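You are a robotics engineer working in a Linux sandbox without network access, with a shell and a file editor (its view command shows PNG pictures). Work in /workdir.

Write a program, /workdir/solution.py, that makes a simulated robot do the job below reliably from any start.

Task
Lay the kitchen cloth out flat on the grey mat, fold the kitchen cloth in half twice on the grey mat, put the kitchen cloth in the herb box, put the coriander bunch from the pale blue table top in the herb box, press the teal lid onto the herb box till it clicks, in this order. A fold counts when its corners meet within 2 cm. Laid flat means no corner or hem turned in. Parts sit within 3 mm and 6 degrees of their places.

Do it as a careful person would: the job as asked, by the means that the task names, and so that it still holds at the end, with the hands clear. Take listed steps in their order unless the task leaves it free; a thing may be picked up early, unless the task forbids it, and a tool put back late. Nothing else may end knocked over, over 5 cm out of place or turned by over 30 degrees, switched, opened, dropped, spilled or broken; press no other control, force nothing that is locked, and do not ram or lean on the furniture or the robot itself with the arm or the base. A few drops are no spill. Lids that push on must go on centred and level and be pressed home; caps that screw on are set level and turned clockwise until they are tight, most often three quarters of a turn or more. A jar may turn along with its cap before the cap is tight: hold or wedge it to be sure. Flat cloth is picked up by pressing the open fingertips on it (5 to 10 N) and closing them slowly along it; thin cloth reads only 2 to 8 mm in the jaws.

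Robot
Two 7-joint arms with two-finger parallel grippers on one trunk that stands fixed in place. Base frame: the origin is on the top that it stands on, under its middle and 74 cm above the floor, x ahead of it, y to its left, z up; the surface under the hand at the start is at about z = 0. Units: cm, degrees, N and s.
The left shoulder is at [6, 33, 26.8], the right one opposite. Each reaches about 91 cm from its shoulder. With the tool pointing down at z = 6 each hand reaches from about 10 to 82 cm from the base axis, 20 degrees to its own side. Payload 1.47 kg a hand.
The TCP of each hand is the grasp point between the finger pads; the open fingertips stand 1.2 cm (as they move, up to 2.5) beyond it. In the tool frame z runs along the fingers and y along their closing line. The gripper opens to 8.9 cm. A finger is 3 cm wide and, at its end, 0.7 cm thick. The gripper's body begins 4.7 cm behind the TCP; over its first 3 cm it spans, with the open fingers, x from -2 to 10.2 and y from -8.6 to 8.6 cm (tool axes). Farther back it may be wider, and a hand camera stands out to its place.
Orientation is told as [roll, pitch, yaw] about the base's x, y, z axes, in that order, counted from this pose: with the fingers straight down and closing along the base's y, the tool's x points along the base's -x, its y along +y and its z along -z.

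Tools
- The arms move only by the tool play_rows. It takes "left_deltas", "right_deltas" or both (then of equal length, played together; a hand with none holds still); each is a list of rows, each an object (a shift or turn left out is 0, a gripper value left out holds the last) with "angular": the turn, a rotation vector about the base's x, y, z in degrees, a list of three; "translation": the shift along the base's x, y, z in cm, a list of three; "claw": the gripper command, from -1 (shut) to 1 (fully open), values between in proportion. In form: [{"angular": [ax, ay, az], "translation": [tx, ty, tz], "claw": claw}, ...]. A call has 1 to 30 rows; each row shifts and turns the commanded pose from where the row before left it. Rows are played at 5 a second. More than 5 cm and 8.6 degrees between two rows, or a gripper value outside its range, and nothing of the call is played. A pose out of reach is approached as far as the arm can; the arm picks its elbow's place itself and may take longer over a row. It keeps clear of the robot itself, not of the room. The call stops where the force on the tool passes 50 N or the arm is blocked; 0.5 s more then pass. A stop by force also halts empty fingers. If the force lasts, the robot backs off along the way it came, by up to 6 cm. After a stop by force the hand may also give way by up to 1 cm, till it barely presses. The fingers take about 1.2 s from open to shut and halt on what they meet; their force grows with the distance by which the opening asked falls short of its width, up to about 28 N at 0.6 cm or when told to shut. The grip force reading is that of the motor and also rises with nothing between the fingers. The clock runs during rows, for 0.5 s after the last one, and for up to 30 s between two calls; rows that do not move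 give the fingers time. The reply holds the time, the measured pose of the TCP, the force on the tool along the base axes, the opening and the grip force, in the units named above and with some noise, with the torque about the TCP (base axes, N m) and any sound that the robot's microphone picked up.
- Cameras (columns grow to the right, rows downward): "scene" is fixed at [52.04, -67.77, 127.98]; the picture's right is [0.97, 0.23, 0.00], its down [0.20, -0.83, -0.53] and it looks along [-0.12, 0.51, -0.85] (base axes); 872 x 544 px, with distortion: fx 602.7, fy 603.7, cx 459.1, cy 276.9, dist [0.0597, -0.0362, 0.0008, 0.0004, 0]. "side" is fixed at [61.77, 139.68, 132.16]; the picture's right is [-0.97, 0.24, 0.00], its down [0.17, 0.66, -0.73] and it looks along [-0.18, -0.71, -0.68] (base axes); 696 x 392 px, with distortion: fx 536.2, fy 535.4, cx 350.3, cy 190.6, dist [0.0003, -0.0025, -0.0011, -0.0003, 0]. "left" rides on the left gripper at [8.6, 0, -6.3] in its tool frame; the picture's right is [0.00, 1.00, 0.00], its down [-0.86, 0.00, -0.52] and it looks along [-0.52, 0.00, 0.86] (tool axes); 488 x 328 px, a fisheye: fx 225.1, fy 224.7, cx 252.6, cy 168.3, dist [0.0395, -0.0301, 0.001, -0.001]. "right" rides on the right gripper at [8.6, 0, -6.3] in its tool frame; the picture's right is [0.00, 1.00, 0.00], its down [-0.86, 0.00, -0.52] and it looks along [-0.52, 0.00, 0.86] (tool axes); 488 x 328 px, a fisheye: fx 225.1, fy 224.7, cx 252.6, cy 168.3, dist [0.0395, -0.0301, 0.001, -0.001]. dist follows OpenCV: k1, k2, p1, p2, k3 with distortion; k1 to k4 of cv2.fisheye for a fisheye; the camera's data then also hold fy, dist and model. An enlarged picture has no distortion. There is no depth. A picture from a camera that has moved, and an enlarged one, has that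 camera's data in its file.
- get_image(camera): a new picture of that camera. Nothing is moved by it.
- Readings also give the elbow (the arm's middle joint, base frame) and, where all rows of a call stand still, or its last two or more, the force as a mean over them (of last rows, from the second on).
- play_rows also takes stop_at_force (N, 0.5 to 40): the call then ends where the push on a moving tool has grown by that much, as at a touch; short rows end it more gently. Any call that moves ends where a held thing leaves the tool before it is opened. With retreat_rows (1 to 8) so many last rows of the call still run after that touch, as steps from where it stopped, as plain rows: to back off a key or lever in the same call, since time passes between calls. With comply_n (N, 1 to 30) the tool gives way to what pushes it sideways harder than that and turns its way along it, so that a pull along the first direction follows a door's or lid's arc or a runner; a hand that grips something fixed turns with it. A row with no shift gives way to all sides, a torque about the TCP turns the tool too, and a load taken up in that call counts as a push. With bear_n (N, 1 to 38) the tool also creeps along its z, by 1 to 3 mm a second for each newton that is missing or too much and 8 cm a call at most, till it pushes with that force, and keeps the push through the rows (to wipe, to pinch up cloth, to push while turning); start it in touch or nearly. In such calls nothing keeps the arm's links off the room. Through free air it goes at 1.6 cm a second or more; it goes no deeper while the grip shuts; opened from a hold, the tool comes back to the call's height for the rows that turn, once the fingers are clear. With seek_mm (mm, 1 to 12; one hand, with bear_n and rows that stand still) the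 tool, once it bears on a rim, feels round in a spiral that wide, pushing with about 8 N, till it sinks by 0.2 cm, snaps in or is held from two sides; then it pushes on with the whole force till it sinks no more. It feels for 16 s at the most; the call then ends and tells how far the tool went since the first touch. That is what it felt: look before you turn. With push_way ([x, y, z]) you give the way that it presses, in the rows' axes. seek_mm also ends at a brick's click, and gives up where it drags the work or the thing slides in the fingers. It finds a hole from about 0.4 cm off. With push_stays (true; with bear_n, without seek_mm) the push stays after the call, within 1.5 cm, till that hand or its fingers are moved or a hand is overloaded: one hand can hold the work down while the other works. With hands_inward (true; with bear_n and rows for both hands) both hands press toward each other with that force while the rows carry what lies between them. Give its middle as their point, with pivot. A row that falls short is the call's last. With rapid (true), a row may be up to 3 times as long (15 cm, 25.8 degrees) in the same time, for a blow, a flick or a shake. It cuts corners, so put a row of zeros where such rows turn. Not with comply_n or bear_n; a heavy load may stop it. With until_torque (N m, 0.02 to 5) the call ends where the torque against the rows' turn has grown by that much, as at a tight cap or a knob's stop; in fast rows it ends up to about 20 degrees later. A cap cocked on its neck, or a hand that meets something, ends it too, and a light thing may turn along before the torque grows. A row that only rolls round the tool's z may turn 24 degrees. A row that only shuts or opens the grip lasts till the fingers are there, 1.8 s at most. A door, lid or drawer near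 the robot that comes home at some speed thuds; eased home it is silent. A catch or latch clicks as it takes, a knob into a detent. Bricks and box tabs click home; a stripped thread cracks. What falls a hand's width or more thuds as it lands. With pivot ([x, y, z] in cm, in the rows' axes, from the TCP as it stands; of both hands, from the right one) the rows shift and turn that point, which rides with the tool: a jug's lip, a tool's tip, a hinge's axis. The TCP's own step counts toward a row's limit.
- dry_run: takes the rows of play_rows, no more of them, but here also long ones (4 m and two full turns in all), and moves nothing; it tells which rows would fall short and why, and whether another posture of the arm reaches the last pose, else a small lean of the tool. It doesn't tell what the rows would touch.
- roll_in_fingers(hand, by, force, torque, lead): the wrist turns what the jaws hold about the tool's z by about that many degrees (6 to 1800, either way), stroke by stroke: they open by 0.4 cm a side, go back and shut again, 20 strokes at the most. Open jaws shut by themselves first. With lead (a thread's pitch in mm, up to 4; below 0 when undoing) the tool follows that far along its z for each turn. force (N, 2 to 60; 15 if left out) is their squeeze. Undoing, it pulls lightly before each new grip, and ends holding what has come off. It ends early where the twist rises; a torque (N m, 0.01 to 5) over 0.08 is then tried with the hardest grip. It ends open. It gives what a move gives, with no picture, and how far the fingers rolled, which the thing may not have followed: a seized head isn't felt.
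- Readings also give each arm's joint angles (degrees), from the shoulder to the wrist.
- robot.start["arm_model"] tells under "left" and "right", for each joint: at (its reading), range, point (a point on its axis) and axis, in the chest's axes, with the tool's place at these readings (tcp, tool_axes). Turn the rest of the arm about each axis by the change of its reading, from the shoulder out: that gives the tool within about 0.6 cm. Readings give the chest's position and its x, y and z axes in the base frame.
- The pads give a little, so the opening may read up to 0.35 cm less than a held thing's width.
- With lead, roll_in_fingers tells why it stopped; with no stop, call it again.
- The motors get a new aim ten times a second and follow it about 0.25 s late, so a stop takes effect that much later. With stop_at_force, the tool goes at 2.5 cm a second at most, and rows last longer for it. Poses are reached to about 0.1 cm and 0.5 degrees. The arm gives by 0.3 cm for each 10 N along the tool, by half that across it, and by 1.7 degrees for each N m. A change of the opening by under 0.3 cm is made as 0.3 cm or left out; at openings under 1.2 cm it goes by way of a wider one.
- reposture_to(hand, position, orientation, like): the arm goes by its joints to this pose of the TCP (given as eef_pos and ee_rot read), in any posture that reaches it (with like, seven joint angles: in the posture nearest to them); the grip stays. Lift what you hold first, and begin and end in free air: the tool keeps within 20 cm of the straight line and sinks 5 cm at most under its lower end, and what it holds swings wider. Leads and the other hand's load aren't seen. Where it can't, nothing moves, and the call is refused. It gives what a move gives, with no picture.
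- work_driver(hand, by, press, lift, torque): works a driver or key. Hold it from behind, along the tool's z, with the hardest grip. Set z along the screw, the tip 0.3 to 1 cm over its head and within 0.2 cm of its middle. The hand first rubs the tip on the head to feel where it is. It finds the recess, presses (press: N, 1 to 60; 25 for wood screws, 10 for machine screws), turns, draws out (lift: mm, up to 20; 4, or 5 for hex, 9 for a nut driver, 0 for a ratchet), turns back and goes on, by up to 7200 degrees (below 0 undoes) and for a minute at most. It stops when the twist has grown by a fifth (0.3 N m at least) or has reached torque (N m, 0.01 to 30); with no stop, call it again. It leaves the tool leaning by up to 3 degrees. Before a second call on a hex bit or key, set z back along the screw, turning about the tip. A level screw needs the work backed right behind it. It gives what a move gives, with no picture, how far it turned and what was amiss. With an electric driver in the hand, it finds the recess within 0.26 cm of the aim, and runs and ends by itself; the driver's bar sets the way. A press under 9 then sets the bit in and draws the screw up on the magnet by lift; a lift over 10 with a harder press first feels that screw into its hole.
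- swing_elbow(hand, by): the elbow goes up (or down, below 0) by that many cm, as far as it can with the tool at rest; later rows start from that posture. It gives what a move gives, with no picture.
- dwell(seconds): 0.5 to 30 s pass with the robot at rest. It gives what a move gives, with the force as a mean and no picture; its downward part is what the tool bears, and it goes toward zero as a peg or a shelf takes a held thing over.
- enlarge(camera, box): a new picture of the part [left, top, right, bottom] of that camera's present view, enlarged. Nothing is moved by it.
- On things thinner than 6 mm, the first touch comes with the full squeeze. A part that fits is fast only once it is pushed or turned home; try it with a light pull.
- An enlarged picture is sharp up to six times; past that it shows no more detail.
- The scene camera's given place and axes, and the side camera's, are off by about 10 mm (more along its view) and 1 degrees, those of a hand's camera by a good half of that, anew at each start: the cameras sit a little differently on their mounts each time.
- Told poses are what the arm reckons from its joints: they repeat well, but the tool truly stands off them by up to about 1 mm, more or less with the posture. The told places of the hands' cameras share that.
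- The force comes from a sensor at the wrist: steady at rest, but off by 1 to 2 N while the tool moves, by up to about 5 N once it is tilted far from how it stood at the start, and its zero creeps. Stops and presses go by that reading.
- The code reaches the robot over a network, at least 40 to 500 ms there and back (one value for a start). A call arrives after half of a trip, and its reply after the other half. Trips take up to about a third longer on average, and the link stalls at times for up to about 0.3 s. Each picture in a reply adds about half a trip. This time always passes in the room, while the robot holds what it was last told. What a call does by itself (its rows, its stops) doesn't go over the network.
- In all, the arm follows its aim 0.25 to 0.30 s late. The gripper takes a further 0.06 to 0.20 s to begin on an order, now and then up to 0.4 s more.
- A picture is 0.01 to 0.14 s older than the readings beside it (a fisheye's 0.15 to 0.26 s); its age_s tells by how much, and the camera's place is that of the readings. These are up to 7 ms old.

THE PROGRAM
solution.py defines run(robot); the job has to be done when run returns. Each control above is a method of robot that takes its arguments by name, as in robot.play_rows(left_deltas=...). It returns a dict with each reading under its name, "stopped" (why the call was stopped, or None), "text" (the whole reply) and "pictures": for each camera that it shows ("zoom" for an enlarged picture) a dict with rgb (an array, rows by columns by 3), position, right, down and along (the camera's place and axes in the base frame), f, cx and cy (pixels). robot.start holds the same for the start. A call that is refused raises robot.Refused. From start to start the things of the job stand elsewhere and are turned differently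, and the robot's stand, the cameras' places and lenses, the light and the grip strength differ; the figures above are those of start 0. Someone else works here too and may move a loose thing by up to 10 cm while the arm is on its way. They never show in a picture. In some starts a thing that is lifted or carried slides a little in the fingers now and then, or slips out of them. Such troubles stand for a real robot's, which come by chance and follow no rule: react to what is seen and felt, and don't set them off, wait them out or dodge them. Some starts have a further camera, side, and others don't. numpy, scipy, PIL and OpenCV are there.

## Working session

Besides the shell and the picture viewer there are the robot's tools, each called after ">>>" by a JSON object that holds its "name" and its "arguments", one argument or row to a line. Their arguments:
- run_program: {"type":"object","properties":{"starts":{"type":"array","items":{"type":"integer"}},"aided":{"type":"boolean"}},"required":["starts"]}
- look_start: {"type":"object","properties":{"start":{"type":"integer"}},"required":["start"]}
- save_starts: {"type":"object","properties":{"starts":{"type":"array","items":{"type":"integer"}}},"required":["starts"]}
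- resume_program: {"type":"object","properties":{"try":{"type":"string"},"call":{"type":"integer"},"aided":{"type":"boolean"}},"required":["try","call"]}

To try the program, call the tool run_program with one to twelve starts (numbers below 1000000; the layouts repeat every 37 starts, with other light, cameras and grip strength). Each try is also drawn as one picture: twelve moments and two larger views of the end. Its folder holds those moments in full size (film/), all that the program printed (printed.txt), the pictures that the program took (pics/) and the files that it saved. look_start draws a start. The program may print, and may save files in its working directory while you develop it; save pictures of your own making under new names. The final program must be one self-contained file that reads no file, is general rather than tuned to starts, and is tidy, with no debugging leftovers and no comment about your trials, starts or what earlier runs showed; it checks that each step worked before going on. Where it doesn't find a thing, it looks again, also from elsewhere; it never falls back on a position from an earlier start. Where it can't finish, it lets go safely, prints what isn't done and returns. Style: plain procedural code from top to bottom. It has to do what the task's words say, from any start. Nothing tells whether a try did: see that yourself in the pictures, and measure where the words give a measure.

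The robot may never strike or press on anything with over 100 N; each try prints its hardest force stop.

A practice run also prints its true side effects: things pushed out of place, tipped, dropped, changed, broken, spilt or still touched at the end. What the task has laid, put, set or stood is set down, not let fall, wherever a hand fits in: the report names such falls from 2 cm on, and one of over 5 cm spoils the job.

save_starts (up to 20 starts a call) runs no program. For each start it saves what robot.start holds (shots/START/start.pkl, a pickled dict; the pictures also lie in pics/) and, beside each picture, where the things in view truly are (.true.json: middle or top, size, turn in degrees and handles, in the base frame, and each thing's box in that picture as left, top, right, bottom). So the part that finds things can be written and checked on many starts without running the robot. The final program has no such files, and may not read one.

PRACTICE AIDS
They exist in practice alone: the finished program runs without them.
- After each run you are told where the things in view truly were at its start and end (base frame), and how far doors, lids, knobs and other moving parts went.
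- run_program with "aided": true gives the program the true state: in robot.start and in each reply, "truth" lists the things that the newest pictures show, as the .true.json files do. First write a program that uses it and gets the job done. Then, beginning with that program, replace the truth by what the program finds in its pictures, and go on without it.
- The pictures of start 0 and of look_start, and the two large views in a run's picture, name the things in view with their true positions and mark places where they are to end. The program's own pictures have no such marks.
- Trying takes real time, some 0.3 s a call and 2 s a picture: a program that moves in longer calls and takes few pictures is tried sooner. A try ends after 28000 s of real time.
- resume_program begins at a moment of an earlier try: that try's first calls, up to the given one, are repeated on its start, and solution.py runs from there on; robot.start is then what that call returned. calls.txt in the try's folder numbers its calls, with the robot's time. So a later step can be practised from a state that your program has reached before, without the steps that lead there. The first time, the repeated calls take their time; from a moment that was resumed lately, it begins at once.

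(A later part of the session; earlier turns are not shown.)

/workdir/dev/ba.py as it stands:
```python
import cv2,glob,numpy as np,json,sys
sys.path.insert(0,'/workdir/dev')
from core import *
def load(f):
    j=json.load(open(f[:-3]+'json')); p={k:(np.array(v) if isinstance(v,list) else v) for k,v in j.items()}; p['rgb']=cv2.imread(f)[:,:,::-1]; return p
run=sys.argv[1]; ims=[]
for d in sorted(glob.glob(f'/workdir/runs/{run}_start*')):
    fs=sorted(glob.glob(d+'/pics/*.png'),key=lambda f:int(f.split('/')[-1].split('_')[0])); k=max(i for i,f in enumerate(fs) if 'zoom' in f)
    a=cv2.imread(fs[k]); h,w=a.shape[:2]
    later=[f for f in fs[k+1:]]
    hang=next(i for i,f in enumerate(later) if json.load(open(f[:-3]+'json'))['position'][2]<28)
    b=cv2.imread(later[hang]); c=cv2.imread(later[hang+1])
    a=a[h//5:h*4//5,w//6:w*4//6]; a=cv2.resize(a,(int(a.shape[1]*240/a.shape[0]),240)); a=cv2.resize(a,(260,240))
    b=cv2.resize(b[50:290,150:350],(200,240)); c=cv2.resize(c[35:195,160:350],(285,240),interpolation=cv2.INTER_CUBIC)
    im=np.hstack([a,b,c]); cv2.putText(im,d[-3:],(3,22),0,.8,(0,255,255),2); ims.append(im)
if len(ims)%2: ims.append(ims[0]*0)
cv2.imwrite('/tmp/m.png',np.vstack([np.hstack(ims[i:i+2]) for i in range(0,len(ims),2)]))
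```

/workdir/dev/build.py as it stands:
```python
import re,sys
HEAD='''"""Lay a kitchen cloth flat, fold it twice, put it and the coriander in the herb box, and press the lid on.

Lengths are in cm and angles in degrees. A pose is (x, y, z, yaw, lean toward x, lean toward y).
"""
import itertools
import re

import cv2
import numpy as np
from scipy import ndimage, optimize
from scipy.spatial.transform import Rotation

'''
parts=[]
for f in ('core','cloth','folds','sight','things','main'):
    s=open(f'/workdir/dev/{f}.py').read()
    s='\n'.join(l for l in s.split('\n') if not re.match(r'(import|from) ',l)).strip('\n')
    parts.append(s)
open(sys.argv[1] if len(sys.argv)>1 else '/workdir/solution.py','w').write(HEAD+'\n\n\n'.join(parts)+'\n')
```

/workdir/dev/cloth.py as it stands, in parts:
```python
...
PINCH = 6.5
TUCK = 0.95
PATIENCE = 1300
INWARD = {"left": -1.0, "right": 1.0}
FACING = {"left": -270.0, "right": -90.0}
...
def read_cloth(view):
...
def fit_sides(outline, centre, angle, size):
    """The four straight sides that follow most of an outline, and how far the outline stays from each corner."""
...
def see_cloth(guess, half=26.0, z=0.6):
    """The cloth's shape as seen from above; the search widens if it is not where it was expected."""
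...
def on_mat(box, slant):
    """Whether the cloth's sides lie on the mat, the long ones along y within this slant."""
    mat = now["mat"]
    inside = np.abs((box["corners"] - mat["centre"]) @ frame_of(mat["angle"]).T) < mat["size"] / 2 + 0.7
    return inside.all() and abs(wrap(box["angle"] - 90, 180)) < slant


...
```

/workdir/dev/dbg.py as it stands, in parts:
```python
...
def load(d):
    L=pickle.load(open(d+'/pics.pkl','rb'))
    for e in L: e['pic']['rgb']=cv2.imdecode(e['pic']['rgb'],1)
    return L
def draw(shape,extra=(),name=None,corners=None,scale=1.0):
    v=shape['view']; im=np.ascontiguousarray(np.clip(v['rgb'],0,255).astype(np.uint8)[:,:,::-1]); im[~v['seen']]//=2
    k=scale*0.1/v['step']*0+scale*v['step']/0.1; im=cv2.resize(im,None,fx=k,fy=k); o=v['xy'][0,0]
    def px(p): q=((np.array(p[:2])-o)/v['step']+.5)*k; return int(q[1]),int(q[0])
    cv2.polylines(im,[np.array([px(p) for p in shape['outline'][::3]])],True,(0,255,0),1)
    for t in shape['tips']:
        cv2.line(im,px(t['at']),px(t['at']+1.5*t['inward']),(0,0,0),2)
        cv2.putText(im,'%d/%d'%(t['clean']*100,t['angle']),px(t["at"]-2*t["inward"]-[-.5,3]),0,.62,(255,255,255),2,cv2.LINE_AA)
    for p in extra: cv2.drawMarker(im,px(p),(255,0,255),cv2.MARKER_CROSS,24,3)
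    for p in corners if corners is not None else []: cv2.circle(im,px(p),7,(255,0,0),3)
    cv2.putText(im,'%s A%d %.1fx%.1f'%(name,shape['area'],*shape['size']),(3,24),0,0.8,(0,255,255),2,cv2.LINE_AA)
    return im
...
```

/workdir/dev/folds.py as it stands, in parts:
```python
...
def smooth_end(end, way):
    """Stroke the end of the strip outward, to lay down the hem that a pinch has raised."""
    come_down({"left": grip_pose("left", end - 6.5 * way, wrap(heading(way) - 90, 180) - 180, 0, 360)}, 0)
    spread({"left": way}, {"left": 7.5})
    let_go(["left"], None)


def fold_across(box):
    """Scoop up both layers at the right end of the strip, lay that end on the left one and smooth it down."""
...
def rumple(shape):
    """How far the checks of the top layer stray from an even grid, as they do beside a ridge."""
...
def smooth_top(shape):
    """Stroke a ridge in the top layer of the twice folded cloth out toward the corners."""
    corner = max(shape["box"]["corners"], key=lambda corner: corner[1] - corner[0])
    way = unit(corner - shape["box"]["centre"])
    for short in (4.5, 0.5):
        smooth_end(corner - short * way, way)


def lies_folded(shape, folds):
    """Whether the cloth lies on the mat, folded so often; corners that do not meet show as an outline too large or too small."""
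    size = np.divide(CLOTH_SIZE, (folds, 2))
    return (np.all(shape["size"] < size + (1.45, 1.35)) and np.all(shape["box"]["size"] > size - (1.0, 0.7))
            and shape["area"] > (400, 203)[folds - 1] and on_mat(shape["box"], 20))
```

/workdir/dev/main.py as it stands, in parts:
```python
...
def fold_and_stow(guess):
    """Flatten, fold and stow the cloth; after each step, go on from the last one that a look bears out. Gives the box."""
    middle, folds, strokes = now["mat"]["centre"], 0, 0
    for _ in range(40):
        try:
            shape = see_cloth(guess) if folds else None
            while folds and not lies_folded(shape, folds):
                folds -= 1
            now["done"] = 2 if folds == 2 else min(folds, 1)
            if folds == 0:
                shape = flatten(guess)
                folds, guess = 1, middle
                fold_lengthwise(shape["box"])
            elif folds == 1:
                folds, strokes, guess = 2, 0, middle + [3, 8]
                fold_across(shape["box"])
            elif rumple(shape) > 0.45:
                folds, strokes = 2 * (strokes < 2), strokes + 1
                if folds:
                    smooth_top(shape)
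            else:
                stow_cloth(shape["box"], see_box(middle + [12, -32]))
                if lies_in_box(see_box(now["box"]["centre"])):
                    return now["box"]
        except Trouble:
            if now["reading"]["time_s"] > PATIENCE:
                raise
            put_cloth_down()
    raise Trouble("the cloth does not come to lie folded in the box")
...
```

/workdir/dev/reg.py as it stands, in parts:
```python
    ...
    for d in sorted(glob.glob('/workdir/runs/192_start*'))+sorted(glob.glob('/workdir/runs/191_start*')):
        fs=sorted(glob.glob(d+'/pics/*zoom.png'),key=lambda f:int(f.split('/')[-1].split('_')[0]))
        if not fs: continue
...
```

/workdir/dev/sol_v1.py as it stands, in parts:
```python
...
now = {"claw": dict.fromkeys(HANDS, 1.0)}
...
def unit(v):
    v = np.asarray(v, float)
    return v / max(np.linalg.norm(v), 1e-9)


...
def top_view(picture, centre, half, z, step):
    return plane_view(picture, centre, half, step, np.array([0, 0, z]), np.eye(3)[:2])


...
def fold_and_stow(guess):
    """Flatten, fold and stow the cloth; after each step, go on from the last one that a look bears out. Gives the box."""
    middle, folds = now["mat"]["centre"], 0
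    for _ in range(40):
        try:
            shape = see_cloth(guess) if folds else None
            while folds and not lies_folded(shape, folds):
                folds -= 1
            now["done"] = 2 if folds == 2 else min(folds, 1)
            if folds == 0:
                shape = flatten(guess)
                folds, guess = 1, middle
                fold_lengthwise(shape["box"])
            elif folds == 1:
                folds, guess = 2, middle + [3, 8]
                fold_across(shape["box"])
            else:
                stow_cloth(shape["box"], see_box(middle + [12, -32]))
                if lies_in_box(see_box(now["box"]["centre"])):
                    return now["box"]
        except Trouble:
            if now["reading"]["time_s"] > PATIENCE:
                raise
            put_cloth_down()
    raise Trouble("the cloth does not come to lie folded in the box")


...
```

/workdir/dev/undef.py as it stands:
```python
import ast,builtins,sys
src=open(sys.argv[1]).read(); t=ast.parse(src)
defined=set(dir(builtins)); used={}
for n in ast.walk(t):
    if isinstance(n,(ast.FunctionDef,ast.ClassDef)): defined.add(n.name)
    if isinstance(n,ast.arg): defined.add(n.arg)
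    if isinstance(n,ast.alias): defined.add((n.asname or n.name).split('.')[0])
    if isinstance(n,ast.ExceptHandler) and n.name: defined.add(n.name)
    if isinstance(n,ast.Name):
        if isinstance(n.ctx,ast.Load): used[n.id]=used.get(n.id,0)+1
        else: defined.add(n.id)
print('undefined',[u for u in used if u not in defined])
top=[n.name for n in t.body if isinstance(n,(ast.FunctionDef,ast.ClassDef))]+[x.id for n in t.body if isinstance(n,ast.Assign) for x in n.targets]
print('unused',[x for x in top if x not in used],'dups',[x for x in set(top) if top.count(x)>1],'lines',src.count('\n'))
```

```bash
cd /workdir/dev; python3 - <<'E'
s=open('main.py').read()
s=s.replace('''    middle, folds, strokes = now["mat"]["centre"], 0, 0
''','''    middle, folds = now["mat"]["centre"], 0
''').replace('''                folds, strokes, guess = 2, 0, middle + [3, 8]
                fold_across(shape["box"])
            elif rumple(shape) > 0.45:
                folds, strokes = 2 * (strokes < 2), strokes + 1
                if folds:
                    smooth_top(shape)
''','''                folds, guess = 2, middle + [3, 8]
                fold_across(shape["box"])
                smooth_top(see_cloth(guess))
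''')
open('main.py','w').write(s)
s=open('folds.py').read()
s=s.replace('''    """Stroke a ridge in the top layer of the twice folded cloth out toward the corners."""
    corner = max(shape["box"]["corners"], key=lambda corner: corner[1] - corner[0])
    way = unit(corner - shape["box"]["centre"])
    for short in (4.5, 0.5):
        smooth_end(corner - short * way, way)
''','''    """If the top layer of the twice folded cloth has a ridge, stroke it out toward the corners."""
    if rumple(shape) > RUMPLE:
        corner = max(shape["box"]["corners"], key=lambda corner: corner[1] - corner[0])
        way = unit(corner - shape["box"]["centre"])
        for short in (4.5, 0.5):
            smooth_end(corner - short * way, way)
''')
s=s.replace('''and on_mat(shape["box"], 20))''','''and on_mat(shape["box"], 20) and (folds == 1 or rumple(shape) < RUMPLE))''')
open('folds.py','w').write(s)
s=open('cloth.py').read()
s=s.replace("TUCK = 0.95\n","TUCK = 0.95\nRUMPLE = 0.45\n").replace("PATIENCE = 1300","PATIENCE = 1400")
open('cloth.py','w').write(s)
E
python3 build.py && python3 undef.py ../solution.py; cp ../solution.py sol_v2.py; diff sol_v1.py sol_v2.py
cat > reg2.py <<'E'
import glob,re,time
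from folds import *
import dbg
for d in sorted(glob.glob('/workdir/runs/191_start*'))[:12]+glob.glob('/workdir/runs/195_start*'):
    out=[]
    for e in dbg.load(d)[-22:]:
        p=e['pic']
        if p['rgb'].shape[1]==488 or e['tag'].startswith('hang') or p['along'][2]>-.8: continue
        c=p['position']+p['along']*(0.6-p['position'][2])/p['along'][2]
        s=read_cloth(top_view(p,c[:2],24,0.6,0.12))
        if not s or not (190<s['area']<245 or 390<s['area']<460 and s['size'][1]<15): continue
        s=dict(s,box=fit_sides(s['outline'],s['centre'],s['angle'],s['size'])); t=time.time(); out.append('%.0f:%.2f'%(s['area'],rumple(s)))
    print(d[-12:],out)
E
timeout 50 python3 reg2.py
```

```text
undefined []
unused [] dups [] lines 1586
479c479,480
< PATIENCE = 1300
---
> RUMPLE = 0.45
> PATIENCE = 1400
1114a1116
>     beyond = max(run for run in (1.3, 0.8, 0.3, -0.2) if run < 0 or ground_at(middle - (half + run + 0.5) * way))
1116,1117c1118,1120
<         pinch({"left": grip_pose("left", middle - (half - bite) * way, yaw, bite + 1.3, 360, tilt * way)}, bite + 1.3, {"left": way})
<         if width_of("left") > 0.34:
---
>         grip = grip_pose("left", middle - (half - bite) * way, yaw, bite + beyond, 360, tilt * way)
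>         pinch({"left": grip}, bite + beyond, {"left": way})
>         if 0.34 < width_of("left") < 2:
1128a1132,1158
> def rumple(shape):
>     """How far the checks of the top layer stray from an even grid, as they do beside a ridge."""
>     view, strays = shape["view"], []
>     inside = ndimage.distance_transform_edt(shape["mask"]) * view["step"] > 0.4
> 
>     def blurred(values):
>         return np.divide(*(ndimage.gaussian_filter(part * inside, 1.7 / view["step"]) + 1e-9 for part in (values, 1.0)))
> 
>     red = tones(view["rgb"])[2]
>     skews = np.array(list(itertools.product(np.linspace(-0.07, 0.07, 15), repeat=2)))
>     for way in frame_of(shape["box"]["angle"]):
>         wave = blurred((red - blurred(red)) * np.exp(2j * np.pi * view["xy"] @ way / CHECK))[inside][::7]
>         waves = wave * np.exp(2j * np.pi * skews @ view["xy"][inside][::7].T / CHECK)
>         wave = max(waves, key=lambda wave: abs(wave.mean()))
>         strays.append(np.percentile(np.abs(np.angle(wave / wave.mean())), 97) * CHECK / 2 / np.pi)
>     return max(strays)
> 
> 
> def smooth_top(shape):
>     """If the top layer of the twice folded cloth has a ridge, stroke it out toward the corners."""
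>     if rumple(shape) > RUMPLE:
>         corner = max(shape["box"]["corners"], key=lambda corner: corner[1] - corner[0])
>         way = unit(corner - shape["box"]["centre"])
>         for short in (4.5, 0.5):
>             smooth_end(corner - short * way, way)
> 
> 
1133c1163
<             and shape["area"] > (400, 203)[folds - 1] and on_mat(shape["box"], 20))
---
>             and shape["area"] > (400, 203)[folds - 1] and on_mat(shape["box"], 20) and (folds == 1 or rumple(shape) < RUMPLE))
1313c1343
<             for run, z in ((13, 23), (13, 16.6), (11, 12.8), (5, 9.5), (2, 6), (-1.7, 1.6))], way
---
>             for run, z in ((16, 23), (16, 13.8), (11, 12.8), (5, 9.5), (2, 6), (-1.7, 1.6))], way
1394c1424
<         spots = [np.r_[base + 30 * towards(angle), grip[2] + 0.8, grip[3:]] for angle in range(20, 80, 5)]
---
>         spots = [np.r_[base + 30 * towards(angle), grip[2] + 1.8, grip[3:]] for angle in range(20, 80, 5)]
1396c1426,1427
<         move({"right": [raised(grip, spot[2]), spot]}, speed=8)
---
>         move({"right": [raised(grip, spot[2])]}, speed=6)
>         move({"right": [spot]}, stop_at_force=8)
1526a1558
>                 smooth_top(see_cloth(guess))
/191_start84 []
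/191_start85 []
/191_start86 []
/191_start87 []
/191_start88 []
/191_start89 []
/191_start90 []
/191_start91 []
/191_start92 []
/191_start93 []
/191_start94 []
/191_start95 []
s/195_start4 []
```

>>> {"name": "run_program", "arguments": {
  "starts": [112,113,114,115,116,117,118,119,120,121,122,147]
}}

```text
start 112: the program ran to its end; ended at 1099 s after 512 calls; force stops 1, the hardest at 50 N; side effects: none; picture: runs/199_start112/film.png
truly, at the start (base frame, cm): kitchen cloth middle [21.1, 43.7, 1.9], its own corners [[19.0, 33.5, 0.1], [29.5, 37.1, 1.5], [22.2, 51.3, 1.1], [11.5, 42.3, 0.1]], 25% lying open; grey mat top [36.4, 8.0, 0.3], turned -90.0 degrees; herb box top [51.4, -23.4, 0.4], turned -171.0 degrees; coriander bunch middle [26.7, -31.9, 1.7], turned 135.0 degrees; herb box middle [51.4, -23.4, 3.5], turned -171.0 degrees; herb box lid middle [54.2, 41.0, 1.8], turned 87.0 degrees; rack post middle [40.4, -45.0, 10.1], turned -90.0 degrees; rack post middle [34.4, -45.0, 10.1], turned -90.0 degrees; rack post middle [28.4, -45.0, 10.1], turned -90.0 degrees; rack post middle [22.4, -45.0, 10.1], turned -90.0 degrees; post holder middle [31.4, -45.0, 1.8], turned -90.0 degrees
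truly, at the end (base frame, cm): kitchen cloth middle [51.4, -23.7, 1.0], its own corners [[45.8, -31.4, 0.9], [46.2, -31.3, 1.7], [44.3, -30.0, 1.1], [44.8, -29.5, 1.2]], 25% lying open; grey mat top [36.4, 8.0, 0.3], turned -90.0 degrees; herb box top [51.7, -23.3, 0.4], turned -171.0 degrees; coriander bunch middle [51.6, -23.3, 2.6], turned 9.0 degrees; herb box middle [51.7, -23.3, 3.5], turned -171.0 degrees; herb box lid middle [51.7, -23.3, 8.1], turned -171.0 degrees; rack post middle [40.4, -45.0, 10.1], turned -90.0 degrees; rack post middle [34.4, -45.0, 10.1], turned -90.0 degrees; rack post middle [28.4, -45.0, 10.1], turned -90.0 degrees; post holder middle [31.4, -45.0, 1.8], turned -90.0 degrees; rack post middle [22.4, -45.0, 10.1], turned -90.0 degrees; yellow basket middle [33.4, -59.5, 3.1], turned 0.0 degrees
Done.

start 113: the program ran to its end; ended at 528 s after 261 calls; force stops 0; side effects: none; picture: runs/199_start113/film.png
truly, at the start (base frame, cm): kitchen cloth middle [22.8, 50.1, 2.0], its own corners [[19.9, 41.9, 0.1], [29.1, 44.3, 0.1], [22.7, 57.7, 2.6], [11.8, 46.4, 0.1]], 27% lying open; grey mat top [36.4, 18.0, 0.3], turned -90.0 degrees; herb box top [40.3, -17.1, 0.4], turned -103.0 degrees; coriander bunch middle [16.9, -13.6, 1.7], turned 44.0 degrees; herb box middle [40.3, -17.1, 3.5], turned -103.0 degrees; herb box lid middle [54.2, 47.3, 1.8], turned 146.0 degrees; rack post middle [40.4, -35.0, 10.1], turned -90.0 degrees; rack post middle [34.4, -35.0, 10.1], turned -90.0 degrees
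truly, at the end (base frame, cm): kitchen cloth middle [40.1, -17.3, 0.8], its own corners [[36.2, -8.2, 0.9], [36.4, -8.5, 1.1], [36.1, -8.3, 0.5], [36.3, -8.4, 0.7]], 26% lying open; grey mat top [36.4, 18.0, 0.3], turned -90.0 degrees; herb box top [40.4, -17.5, 0.4], turned -103.0 degrees; coriander bunch middle [40.4, -17.2, 2.5], turned 77.0 degrees; herb box middle [40.4, -17.5, 3.5], turned -103.0 degrees; herb box lid middle [40.4, -17.5, 8.1], turned 77.0 degrees; rack post middle [40.4, -35.0, 10.1], turned -90.0 degrees; rack post middle [34.4, -35.0, 10.1], turned -90.0 degrees; rack post middle [28.4, -35.0, 10.1], turned -90.0 degrees; post holder middle [31.4, -35.0, 1.8], turned -90.0 degrees; rack post middle [22.4, -35.0, 10.1], turned -90.0 degrees; yellow basket middle [33.4, -49.5, 3.1], turned 0.0 degrees; post cap middle [42.1, -63.0, 0.9], turned -90.0 degrees; post cap middle [47.7, -63.0, 0.9], turned -90.0 degrees; green basket middle [27.4, -75.0, 3.1], turned -90.0 degrees
Done.

start 114: the program ran to its end; ended at 1445 s after 739 calls; force stops 1, the hardest at 50 N; side effects: none; picture: runs/199_start114/film.png
truly, at the start (base frame, cm): kitchen cloth middle [32.7, 44.7, 2.1], its own corners [[30.0, 35.9, 0.7], [38.6, 39.2, 0.1], [35.4, 54.7, 0.4], [21.9, 41.5, 0.1]], 27% lying open; grey mat top [36.4, 8.0, 0.3], turned -90.0 degrees; herb box top [46.5, -26.5, 0.4], turned -89.0 degrees; coriander bunch middle [18.8, -23.2, 1.7], turned 83.0 degrees; herb box middle [46.5, -26.5, 3.5], turned -89.0 degrees; herb box lid middle [56.1, 41.4, 1.8], turned -89.0 degrees; rack post middle [40.4, -45.0, 10.1], turned -90.0 degrees; rack post middle [34.4, -45.0, 10.1], turned -90.0 degrees; rack post middle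 [28.4, -45.0, 10.1], turned -90.0 degrees
truly, at the end (base frame, cm): kitchen cloth middle [31.7, 2.4, 1.3], its own corners [[28.7, 20.0, 0.4], [33.1, 5.2, 1.5], [41.6, -14.7, 0.1], [28.4, -7.6, 1.1]], 36% lying open; grey mat top [36.4, 8.0, 0.3], turned -90.0 degrees; herb box top [46.6, -26.7, 0.4], turned -89.0 degrees; coriander bunch middle [18.8, -23.2, 1.7], turned 83.0 degrees; herb box middle [46.6, -26.7, 3.5], turned -89.0 degrees; herb box lid middle [56.1, 41.4, 1.8], turned -89.0 degrees; rack post middle [28.4, -45.0, 10.1], turned -90.0 degrees; rack post middle [22.4, -45.0, 10.1], turned -90.0 degrees; rack post middle [34.4, -45.0, 10.1], turned -90.0 degrees; rack post middle [40.4, -45.0, 10.1], turned -90.0 degrees; post holder middle [31.4, -45.0, 1.8], turned -90.0 degrees
Stopped, as the cloth does not come to lie flat. Not done: lay the cloth flat; fold the cloth twice; put the cloth in the box; put the coriander in the box; press the lid on the box.

start 115: the program ran to its end; ended at 833 s after 419 calls; force stops 0; side effects: none; picture: runs/199_start115/film.png
truly, at the start (base frame, cm): kitchen cloth middle [23.2, 41.8, 1.7], its own corners [[16.8, 34.8, 0.1], [25.2, 31.7, 0.1], [29.5, 47.7, 0.1], [17.4, 52.8, 0.2]], 32% lying open; grey mat top [36.4, 8.0, 0.3], turned -90.0 degrees; herb box top [47.1, -27.7, 0.4], turned 24.0 degrees; coriander bunch middle [10.6, -13.5, 1.7], turned -72.0 degrees; herb box middle [47.1, -27.7, 3.5], turned 24.0 degrees; herb box lid middle [54.4, 41.9, 1.8], turned -167.0 degrees; rack post middle [40.4, -45.0, 10.1], turned -90.0 degrees
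truly, at the end (base frame, cm): kitchen cloth middle [47.2, -28.0, 0.9], its own corners [[43.1, -36.8, 0.7], [43.0, -36.4, 0.5], [43.0, -36.6, 1.0], [42.9, -36.6, 0.8]], 23% lying open; grey mat top [36.4, 8.0, 0.3], turned -90.0 degrees; herb box top [47.5, -27.4, 0.4], turned 24.0 degrees; coriander bunch middle [46.8, -27.5, 2.6], turned -156.0 degrees; herb box middle [47.5, -27.4, 3.5], turned 24.0 degrees; herb box lid middle [47.5, -27.4, 8.1], turned -156.0 degrees; rack post middle [40.4, -45.0, 10.1], turned -90.0 degrees; rack post middle [34.4, -45.0, 10.1], turned -90.0 degrees; rack post middle [28.4, -45.0, 10.1], turned -90.0 degrees; post holder middle [31.4, -45.0, 1.8], turned -90.0 degrees; rack post middle [22.4, -45.0, 10.1], turned -90.0 degrees; yellow basket middle [33.4, -59.5, 3.1], turned 0.0 degrees
Done.

start 116: the program ran to its end; ended at 499 s after 259 calls; force stops 0; side effects: none; picture: runs/199_start116/film.png
truly, at the start (base frame, cm): kitchen cloth middle [21.6, 44.0, 1.8], its own corners [[18.5, 34.1, 0.3], [28.0, 36.6, 0.1], [23.1, 52.3, 0.2], [15.6, 43.4, 0.3]], 26% lying open; grey mat top [36.4, 8.0, 0.3], turned -90.0 degrees; herb box top [50.5, -28.6, 0.4], turned -165.0 degrees; coriander bunch middle [24.8, -31.5, 1.7], turned -65.0 degrees; herb box middle [50.5, -28.6, 3.5], turned -165.0 degrees; herb box lid middle [60.4, 42.6, 1.8], turned 97.0 degrees; rack post middle [40.4, -45.0, 10.1], turned -90.0 degrees; rack post middle [34.4, -45.0, 10.1], turned -90.0 degrees; rack post middle [28.4, -45.0, 10.1], turned -90.0 degrees; rack post middle [22.4, -45.0, 10.1], turned -90.0 degrees; post holder middle [31.4, -45.0, 1.8], turned -90.0 degrees
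truly, at the end (base frame, cm): kitchen cloth middle [51.2, -29.2, 0.8], its own corners [[45.2, -36.8, 2.0], [46.5, -35.3, 0.9], [45.6, -37.4, 0.6], [45.3, -37.0, 0.5]], 26% lying open; grey mat top [36.4, 8.0, 0.3], turned -90.0 degrees; herb box top [50.4, -28.8, 0.4], turned -165.0 degrees; coriander bunch middle [50.3, -28.9, 2.5], turned -166.0 degrees; herb box middle [50.4, -28.8, 3.5], turned -165.0 degrees; herb box lid middle [50.4, -28.8, 8.1], turned 15.0 degrees; rack post middle [40.4, -45.0, 10.1], turned -90.0 degrees; rack post middle [34.4, -45.0, 10.1], turned -90.0 degrees; rack post middle [28.4, -45.0, 10.1], turned -90.0 degrees; post holder middle [31.4, -45.0, 1.8], turned -90.0 degrees; rack post middle [22.4, -45.0, 10.1], turned -90.0 degrees; yellow basket middle [33.4, -59.5, 3.1], turned 0.0 degrees
Done.

start 117: the program ran to its end; ended at 454 s after 236 calls; force stops 0; side effects: none; picture: runs/199_start117/film.png
truly, at the start (base frame, cm): kitchen cloth middle [22.2, 53.1, 2.0], its own corners [[15.8, 45.2, 0.4], [24.4, 43.8, 0.1], [25.4, 60.9, 0.1], [11.9, 54.1, 0.1]], 25% lying open; grey mat top [36.4, 18.0, 0.3], turned -90.0 degrees; herb box top [50.8, -15.8, 0.4], turned 44.0 degrees; coriander bunch middle [16.1, -19.6, 1.7], turned 36.0 degrees; herb box middle [50.8, -15.8, 3.5], turned 44.0 degrees; herb box lid middle [52.7, 57.0, 1.8], turned 134.0 degrees
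truly, at the end (base frame, cm): kitchen cloth middle [50.8, -15.9, 0.8], its own corners [[52.0, -6.2, 1.0], [52.4, -6.1, 0.8], [52.2, -6.1, 0.7], [52.4, -6.3, 0.5]], 27% lying open; grey mat top [36.4, 18.0, 0.3], turned -90.0 degrees; herb box top [50.9, -16.3, 0.4], turned 43.0 degrees; coriander bunch middle [51.0, -16.1, 2.5], turned 44.0 degrees; herb box middle [50.9, -16.3, 3.5], turned 43.0 degrees; herb box lid middle [50.9, -16.3, 8.1], turned -136.0 degrees; rack post middle [40.4, -35.0, 10.1], turned -90.0 degrees; rack post middle [34.4, -35.0, 10.1], turned -90.0 degrees; rack post middle [28.4, -35.0, 10.1], turned -90.0 degrees; yellow basket middle [33.4, -49.5, 3.1], turned 0.0 degrees; rack post middle [22.4, -35.0, 10.1], turned -90.0 degrees; post holder middle [31.4, -35.0, 1.8], turned -90.0 degrees; post cap middle [42.1, -63.0, 0.9], turned -90.0 degrees; post cap middle [47.7, -63.0, 0.9], turned -90.0 degrees; green basket middle [27.4, -75.0, 3.1], turned -90.0 degrees
Done.

start 118: the program ran to its end; ended at 733 s after 363 calls; force stops 0; side effects: none; picture: runs/199_start118/film.png
truly, at the start (base frame, cm): kitchen cloth middle [26.0, 52.9, 2.0], its own corners [[21.8, 42.9, 0.1], [29.6, 44.0, 0.1], [29.2, 59.6, 0.3], [19.7, 53.5, 0.1]], 25% lying open; grey mat top [36.4, 18.0, 0.3], turned -90.0 degrees; herb box top [50.6, -16.9, 0.4], turned -103.0 degrees; coriander bunch middle [11.2, -21.9, 1.7], turned -9.0 degrees; herb box middle [50.6, -16.9, 3.5], turned -103.0 degrees; herb box lid middle [52.7, 49.7, 1.8], turned -168.0 degrees; rack post middle [40.4, -35.0, 10.1], turned -90.0 degrees; rack post middle [34.4, -35.0, 10.1], turned -90.0 degrees
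truly, at the end (base frame, cm): kitchen cloth middle [45.6, -19.2, 0.8], its own corners [[41.6, -10.1, 0.7], [42.0, -10.0, 0.6], [40.8, -11.1, 1.4], [41.6, -9.9, 1.3]], 27% lying open; grey mat top [36.4, 18.0, 0.3], turned -90.0 degrees; coriander bunch middle [46.1, -19.0, 2.5], turned 78.0 degrees; herb box middle [45.8, -19.2, 3.5], turned -102.0 degrees; herb box lid middle [45.8, -19.2, 8.1], turned 78.0 degrees; rack post middle [40.4, -35.0, 10.1], turned -90.0 degrees; rack post middle [34.4, -35.0, 10.1], turned -90.0 degrees; rack post middle [28.4, -35.0, 10.1], turned -90.0 degrees; post holder middle [31.4, -35.0, 1.8], turned -90.0 degrees; rack post middle [22.4, -35.0, 10.1], turned -90.0 degrees; yellow basket middle [33.4, -49.5, 3.1], turned 0.0 degrees; post cap middle [42.1, -63.0, 0.9], turned -90.0 degrees; post cap middle [47.7, -63.0, 0.9], turned -90.0 degrees; green basket middle [27.4, -75.0, 3.1], turned -90.0 degrees
Done.

start 119: the program ran to its end; ended at 1061 s after 484 calls; force stops 0; side effects: none; picture: runs/199_start119/film.png
truly, at the start (base frame, cm): kitchen cloth middle [28.0, 45.6, 1.9], its own corners [[26.4, 40.6, 0.1], [34.1, 40.6, 0.1], [27.7, 52.4, 3.6], [17.2, 41.7, 0.1]], 26% lying open; grey mat top [36.4, 8.0, 0.3], turned -90.0 degrees; herb box top [50.4, -26.4, 0.4], turned 110.0 degrees; coriander bunch middle [25.1, -22.7, 1.7], turned -147.0 degrees; herb box middle [50.4, -26.4, 3.5], turned 110.0 degrees; herb box lid middle [53.6, 39.4, 1.8], turned 136.0 degrees; rack post middle [40.4, -45.0, 10.1], turned -90.0 degrees; rack post middle [34.4, -45.0, 10.1], turned -90.0 degrees; rack post middle [28.4, -45.0, 10.1], turned -90.0 degrees
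truly, at the end (base frame, cm): kitchen cloth middle [49.6, -26.3, 1.0], its own corners [[41.4, -21.4, 0.7], [41.6, -21.3, 0.5], [41.3, -21.4, 1.2], [41.1, -21.4, 0.8]], 24% lying open; grey mat top [36.4, 8.0, 0.3], turned -90.0 degrees; herb box top [50.6, -26.6, 0.4], turned 111.0 degrees; coriander bunch middle [50.4, -26.7, 2.8], turned -70.0 degrees; herb box middle [50.6, -26.6, 3.5], turned 111.0 degrees; herb box lid middle [50.6, -26.6, 8.1], turned 110.0 degrees; rack post middle [40.4, -45.0, 10.1], turned -90.0 degrees; rack post middle [34.4, -45.0, 10.1], turned -90.0 degrees; rack post middle [28.4, -45.0, 10.1], turned -90.0 degrees; post holder middle [31.4, -45.0, 1.8], turned -90.0 degrees; rack post middle [22.4, -45.0, 10.1], turned -90.0 degrees; yellow basket middle [33.4, -59.5, 3.1], turned 0.0 degrees
Done.

start 120: the program ran to its end; ended at 1416 s after 751 calls; force stops 0; side effects: none; picture: runs/199_start120/film.png
truly, at the start (base frame, cm): kitchen cloth middle [25.0, 53.6, 1.9], its own corners [[19.7, 44.8, 0.2], [29.0, 45.3, 0.1], [27.0, 59.6, 0.1], [12.7, 56.3, 1.7]], 26% lying open; grey mat top [36.4, 18.0, 0.3], turned -90.0 degrees; herb box top [46.3, -16.2, 0.4], turned 164.0 degrees; coriander bunch middle [25.2, -6.4, 1.7], turned 72.0 degrees; herb box middle [46.3, -16.2, 3.5], turned 164.0 degrees; herb box lid middle [58.2, 55.1, 1.8], turned 113.0 degrees; rack post middle [40.4, -35.0, 10.1], turned -90.0 degrees; rack post middle [34.4, -35.0, 10.1], turned -90.0 degrees; rack post middle [28.4, -35.0, 10.1], turned -90.0 degrees
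truly, at the end (base frame, cm): kitchen cloth middle [40.3, 18.0, 0.5], its own corners [[28.3, 2.3, 0.5], [53.2, 2.3, 0.8], [52.4, 34.7, 1.0], [27.9, 32.7, 1.3]], 98% lying open; grey mat top [36.4, 18.0, 0.3], turned -90.0 degrees; herb box top [46.3, -16.2, 0.4], turned 164.0 degrees; coriander bunch middle [24.2, -9.3, 1.7], turned 77.0 degrees; herb box middle [46.3, -16.2, 3.5], turned 164.0 degrees; herb box lid middle [58.2, 55.1, 1.8], turned 113.0 degrees; rack post middle [40.4, -35.0, 10.1], turned -90.0 degrees; rack post middle [34.4, -35.0, 10.1], turned -90.0 degrees
Stopped, as the cloth does not come to lie flat. Not done: lay the cloth flat; fold the cloth twice; put the cloth in the box; put the coriander in the box; press the lid on the box.

start 121: the program ran to its end; ended at 472 s after 256 calls; force stops 0; side effects: none; picture: runs/199_start121/film.png
truly, at the start (base frame, cm): kitchen cloth middle [27.5, 38.2, 2.0], its own corners [[24.8, 29.2, 0.1], [31.1, 31.6, 0.1], [28.6, 46.5, 0.3], [15.5, 43.3, 1.2]], 25% lying open; grey mat top [36.4, 8.0, 0.3], turned -90.0 degrees; herb box top [40.7, -25.7, 0.4], turned -113.0 degrees; coriander bunch middle [10.7, -10.0, 1.7], turned -85.0 degrees; herb box middle [40.7, -25.7, 3.5], turned -113.0 degrees; herb box lid middle [51.4, 44.2, 1.8], turned 75.0 degrees
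truly, at the end (base frame, cm): kitchen cloth middle [40.3, -26.8, 1.0], its own corners [[37.8, -17.3, 0.6], [38.3, -17.3, 0.5], [37.0, -18.6, 0.9], [37.9, -17.2, 0.9]], 25% lying open; grey mat top [36.4, 8.0, 0.3], turned -90.0 degrees; herb box top [40.7, -27.2, 0.4], turned -111.0 degrees; coriander bunch middle [40.7, -27.4, 2.5], turned -111.0 degrees; herb box middle [40.7, -27.2, 3.5], turned -111.0 degrees; herb box lid middle [40.7, -27.2, 8.1], turned 68.0 degrees; rack post middle [40.4, -45.0, 10.1], turned -90.0 degrees; rack post middle [34.4, -45.0, 10.1], turned -90.0 degrees; rack post middle [28.4, -45.0, 10.1], turned -90.0 degrees; post holder middle [31.4, -45.0, 1.8], turned -90.0 degrees; rack post middle [22.4, -45.0, 10.1], turned -90.0 degrees; yellow basket middle [33.4, -59.5, 3.1], turned 0.0 degrees
Done.

start 122: the program ran to its end; ended at 712 s after 353 calls; force stops 0; side effects: none; picture: runs/199_start122/film.png
truly, at the start (base frame, cm): kitchen cloth middle [26.9, 52.1, 2.1], its own corners [[22.1, 43.8, 0.1], [30.6, 43.0, 0.1], [28.5, 58.2, 3.1], [16.8, 55.0, 0.1]], 24% lying open; grey mat top [36.4, 18.0, 0.3], turned -90.0 degrees; herb box top [49.3, -16.8, 0.4], turned -105.0 degrees; coriander bunch middle [15.3, -14.8, 1.7], turned -79.0 degrees; herb box middle [49.3, -16.8, 3.5], turned -105.0 degrees; herb box lid middle [53.3, 62.6, 1.8], turned -30.0 degrees; rack post middle [40.4, -35.0, 10.1], turned -90.0 degrees; rack post middle [34.4, -35.0, 10.1], turned -90.0 degrees; rack post middle [28.4, -35.0, 10.1], turned -90.0 degrees
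truly, at the end (base frame, cm): kitchen cloth middle [48.9, -16.6, 0.8], its own corners [[44.9, -7.6, 0.5], [45.1, -7.5, 0.6], [45.0, -7.6, 0.8], [45.3, -7.8, 2.1]], 26% lying open; grey mat top [36.4, 18.0, 0.3], turned -90.0 degrees; herb box top [49.5, -16.9, 0.4], turned -105.0 degrees; coriander bunch middle [49.1, -16.9, 2.6], turned -105.0 degrees; herb box middle [49.5, -16.9, 3.5], turned -105.0 degrees; herb box lid middle [49.5, -16.9, 8.1], turned -105.0 degrees; rack post middle [40.4, -35.0, 10.1], turned -90.0 degrees; rack post middle [34.4, -35.0, 10.1], turned -90.0 degrees; rack post middle [28.4, -35.0, 10.1], turned -90.0 degrees; post holder middle [31.4, -35.0, 1.8], turned -90.0 degrees; yellow basket middle [33.4, -49.5, 3.1], turned 0.0 degrees; rack post middle [22.4, -35.0, 10.1], turned -90.0 degrees; post cap middle [42.1, -63.0, 0.9], turned -90.0 degrees; post cap middle [47.7, -63.0, 0.9], turned -90.0 degrees; green basket middle [27.4, -75.0, 3.1], turned -90.0 degrees
Done.

start 147: the program ran to its end; ended at 515 s after 245 calls; force stops 0; side effects: none; picture: runs/199_start147/film.png
truly, at the start (base frame, cm): kitchen cloth middle [30.5, 40.9, 1.9], its own corners [[29.1, 30.9, 0.1], [35.5, 35.3, 0.1], [31.1, 48.9, 0.1], [20.1, 38.4, 0.1]], 25% lying open; grey mat top [36.4, 8.0, 0.3], turned -90.0 degrees; herb box top [40.9, -26.3, 0.4], turned -90.0 degrees; coriander bunch middle [16.4, -11.3, 1.7], turned 61.0 degrees; herb box middle [40.9, -26.3, 3.5], turned -90.0 degrees; herb box lid middle [57.2, 40.5, 1.8], turned -21.0 degrees
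truly, at the end (base frame, cm): kitchen cloth middle [40.8, -25.8, 0.8], its own corners [[34.6, -18.3, 1.4], [34.7, -18.1, 0.8], [34.6, -18.0, 0.7], [34.7, -18.1, 0.5]], 26% lying open; grey mat top [36.4, 8.0, 0.3], turned -90.0 degrees; herb box top [41.4, -25.9, 0.4], turned -89.0 degrees; coriander bunch middle [41.3, -25.6, 2.5], turned 91.0 degrees; herb box middle [41.4, -25.9, 3.5], turned -89.0 degrees; herb box lid middle [41.4, -25.9, 8.1], turned -89.0 degrees; rack post middle [40.4, -45.0, 10.1], turned -90.0 degrees; rack post middle [34.4, -45.0, 10.1], turned -90.0 degrees; rack post middle [28.4, -45.0, 10.1], turned -90.0 degrees; post holder middle [31.4, -45.0, 1.8], turned -90.0 degrees; rack post middle [22.4, -45.0, 10.1], turned -90.0 degrees; yellow basket middle [33.4, -59.5, 3.1], turned 0.0 degrees
Done.
```

```bash
cd /workdir/runs; R=$(ls | grep _start147 | tail -1 | cut -d_ -f1); echo $R; python3 /workdir/dev/ba.py $R; cp /tmp/m.png /workdir/dev/ba_$R.png
```

```text
199Traceback (most recent call last):
  File "/workdir/dev/ba.py", line 11, in <module>
    hang=next(i for i,f in enumerate(later) if json.load(open(f[:-3]+'json'))['position'][2]<28)
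StopIteration
```

View /tmp/m.png

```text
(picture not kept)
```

```bash
cd /workdir/dev; cat > hist.py <<'E'
import glob,json,sys
from folds import *
import dbg
def load(f):
    j=json.load(open(f[:-3]+'json')); p={k:(np.array(v) if isinstance(v,list) else v) for k,v in j.items()}; p['rgb']=cv2.imread(f)[:,:,::-1]; return p
for n in sys.argv[1:]:
    d=f'/workdir/runs/199_start{n}'; ims=[]
    for f in sorted(glob.glob(d+'/pics/*zoom.png'),key=lambda f:int(f.split('/')[-1].split('_')[0]))[6:]:
        p=load(f)
        if p['along'][2]>-.8 or p['position'][2]<33: continue
        c=p['position']+p['along']*(0.6-p['position'][2])/p['along'][2]
        v=top_view(p,c[:2],24,0.6,0.2); s=read_cloth(v)
        im=np.ascontiguousarray(np.clip(v['rgb'],0,255).astype(np.uint8)[::-1,::-1,::-1]); im=cv2.resize(im,(190,190),interpolation=cv2.INTER_AREA)
        t=f.split('/')[-1].split('_')[0]
        if s:
            s['box']=fit_sides(s['outline'],s['centre'],s['angle'],s['size']); t+=' A%.0f'%s['area']
            u='%.1fx%.1f'%tuple(s['size'])+(' r%.2f'%rumple(s) if s['area']<260 else ' g%.1f'%s['box']['gaps'].max())
            cv2.putText(im,u,(2,184),0,.5,(255,0,0),2)
        cv2.putText(im,t,(2,15),0,.5,(255,0,0),2); ims.append(im)
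    cv2.imwrite(f'/tmp/h{n}.png',np.vstack([np.hstack((ims[i:i+8]+[ims[0]*0]*8)[:8]) for i in range(0,len(ims),8)]))
E
(timeout 100 python3 hist.py 114 &  timeout 100 python3 hist.py 120; wait); sed -i "s/    hang=next(i for i,f in enumerate(later) if json.load(open(f\[:-3\]+'json'))\['position'\]\[2\]<28)/    if 'Done' not in open(d+'\/printed.txt').read(): continue\n&/" ba.py; python3 ba.py 199
```

```text
(no output)
```

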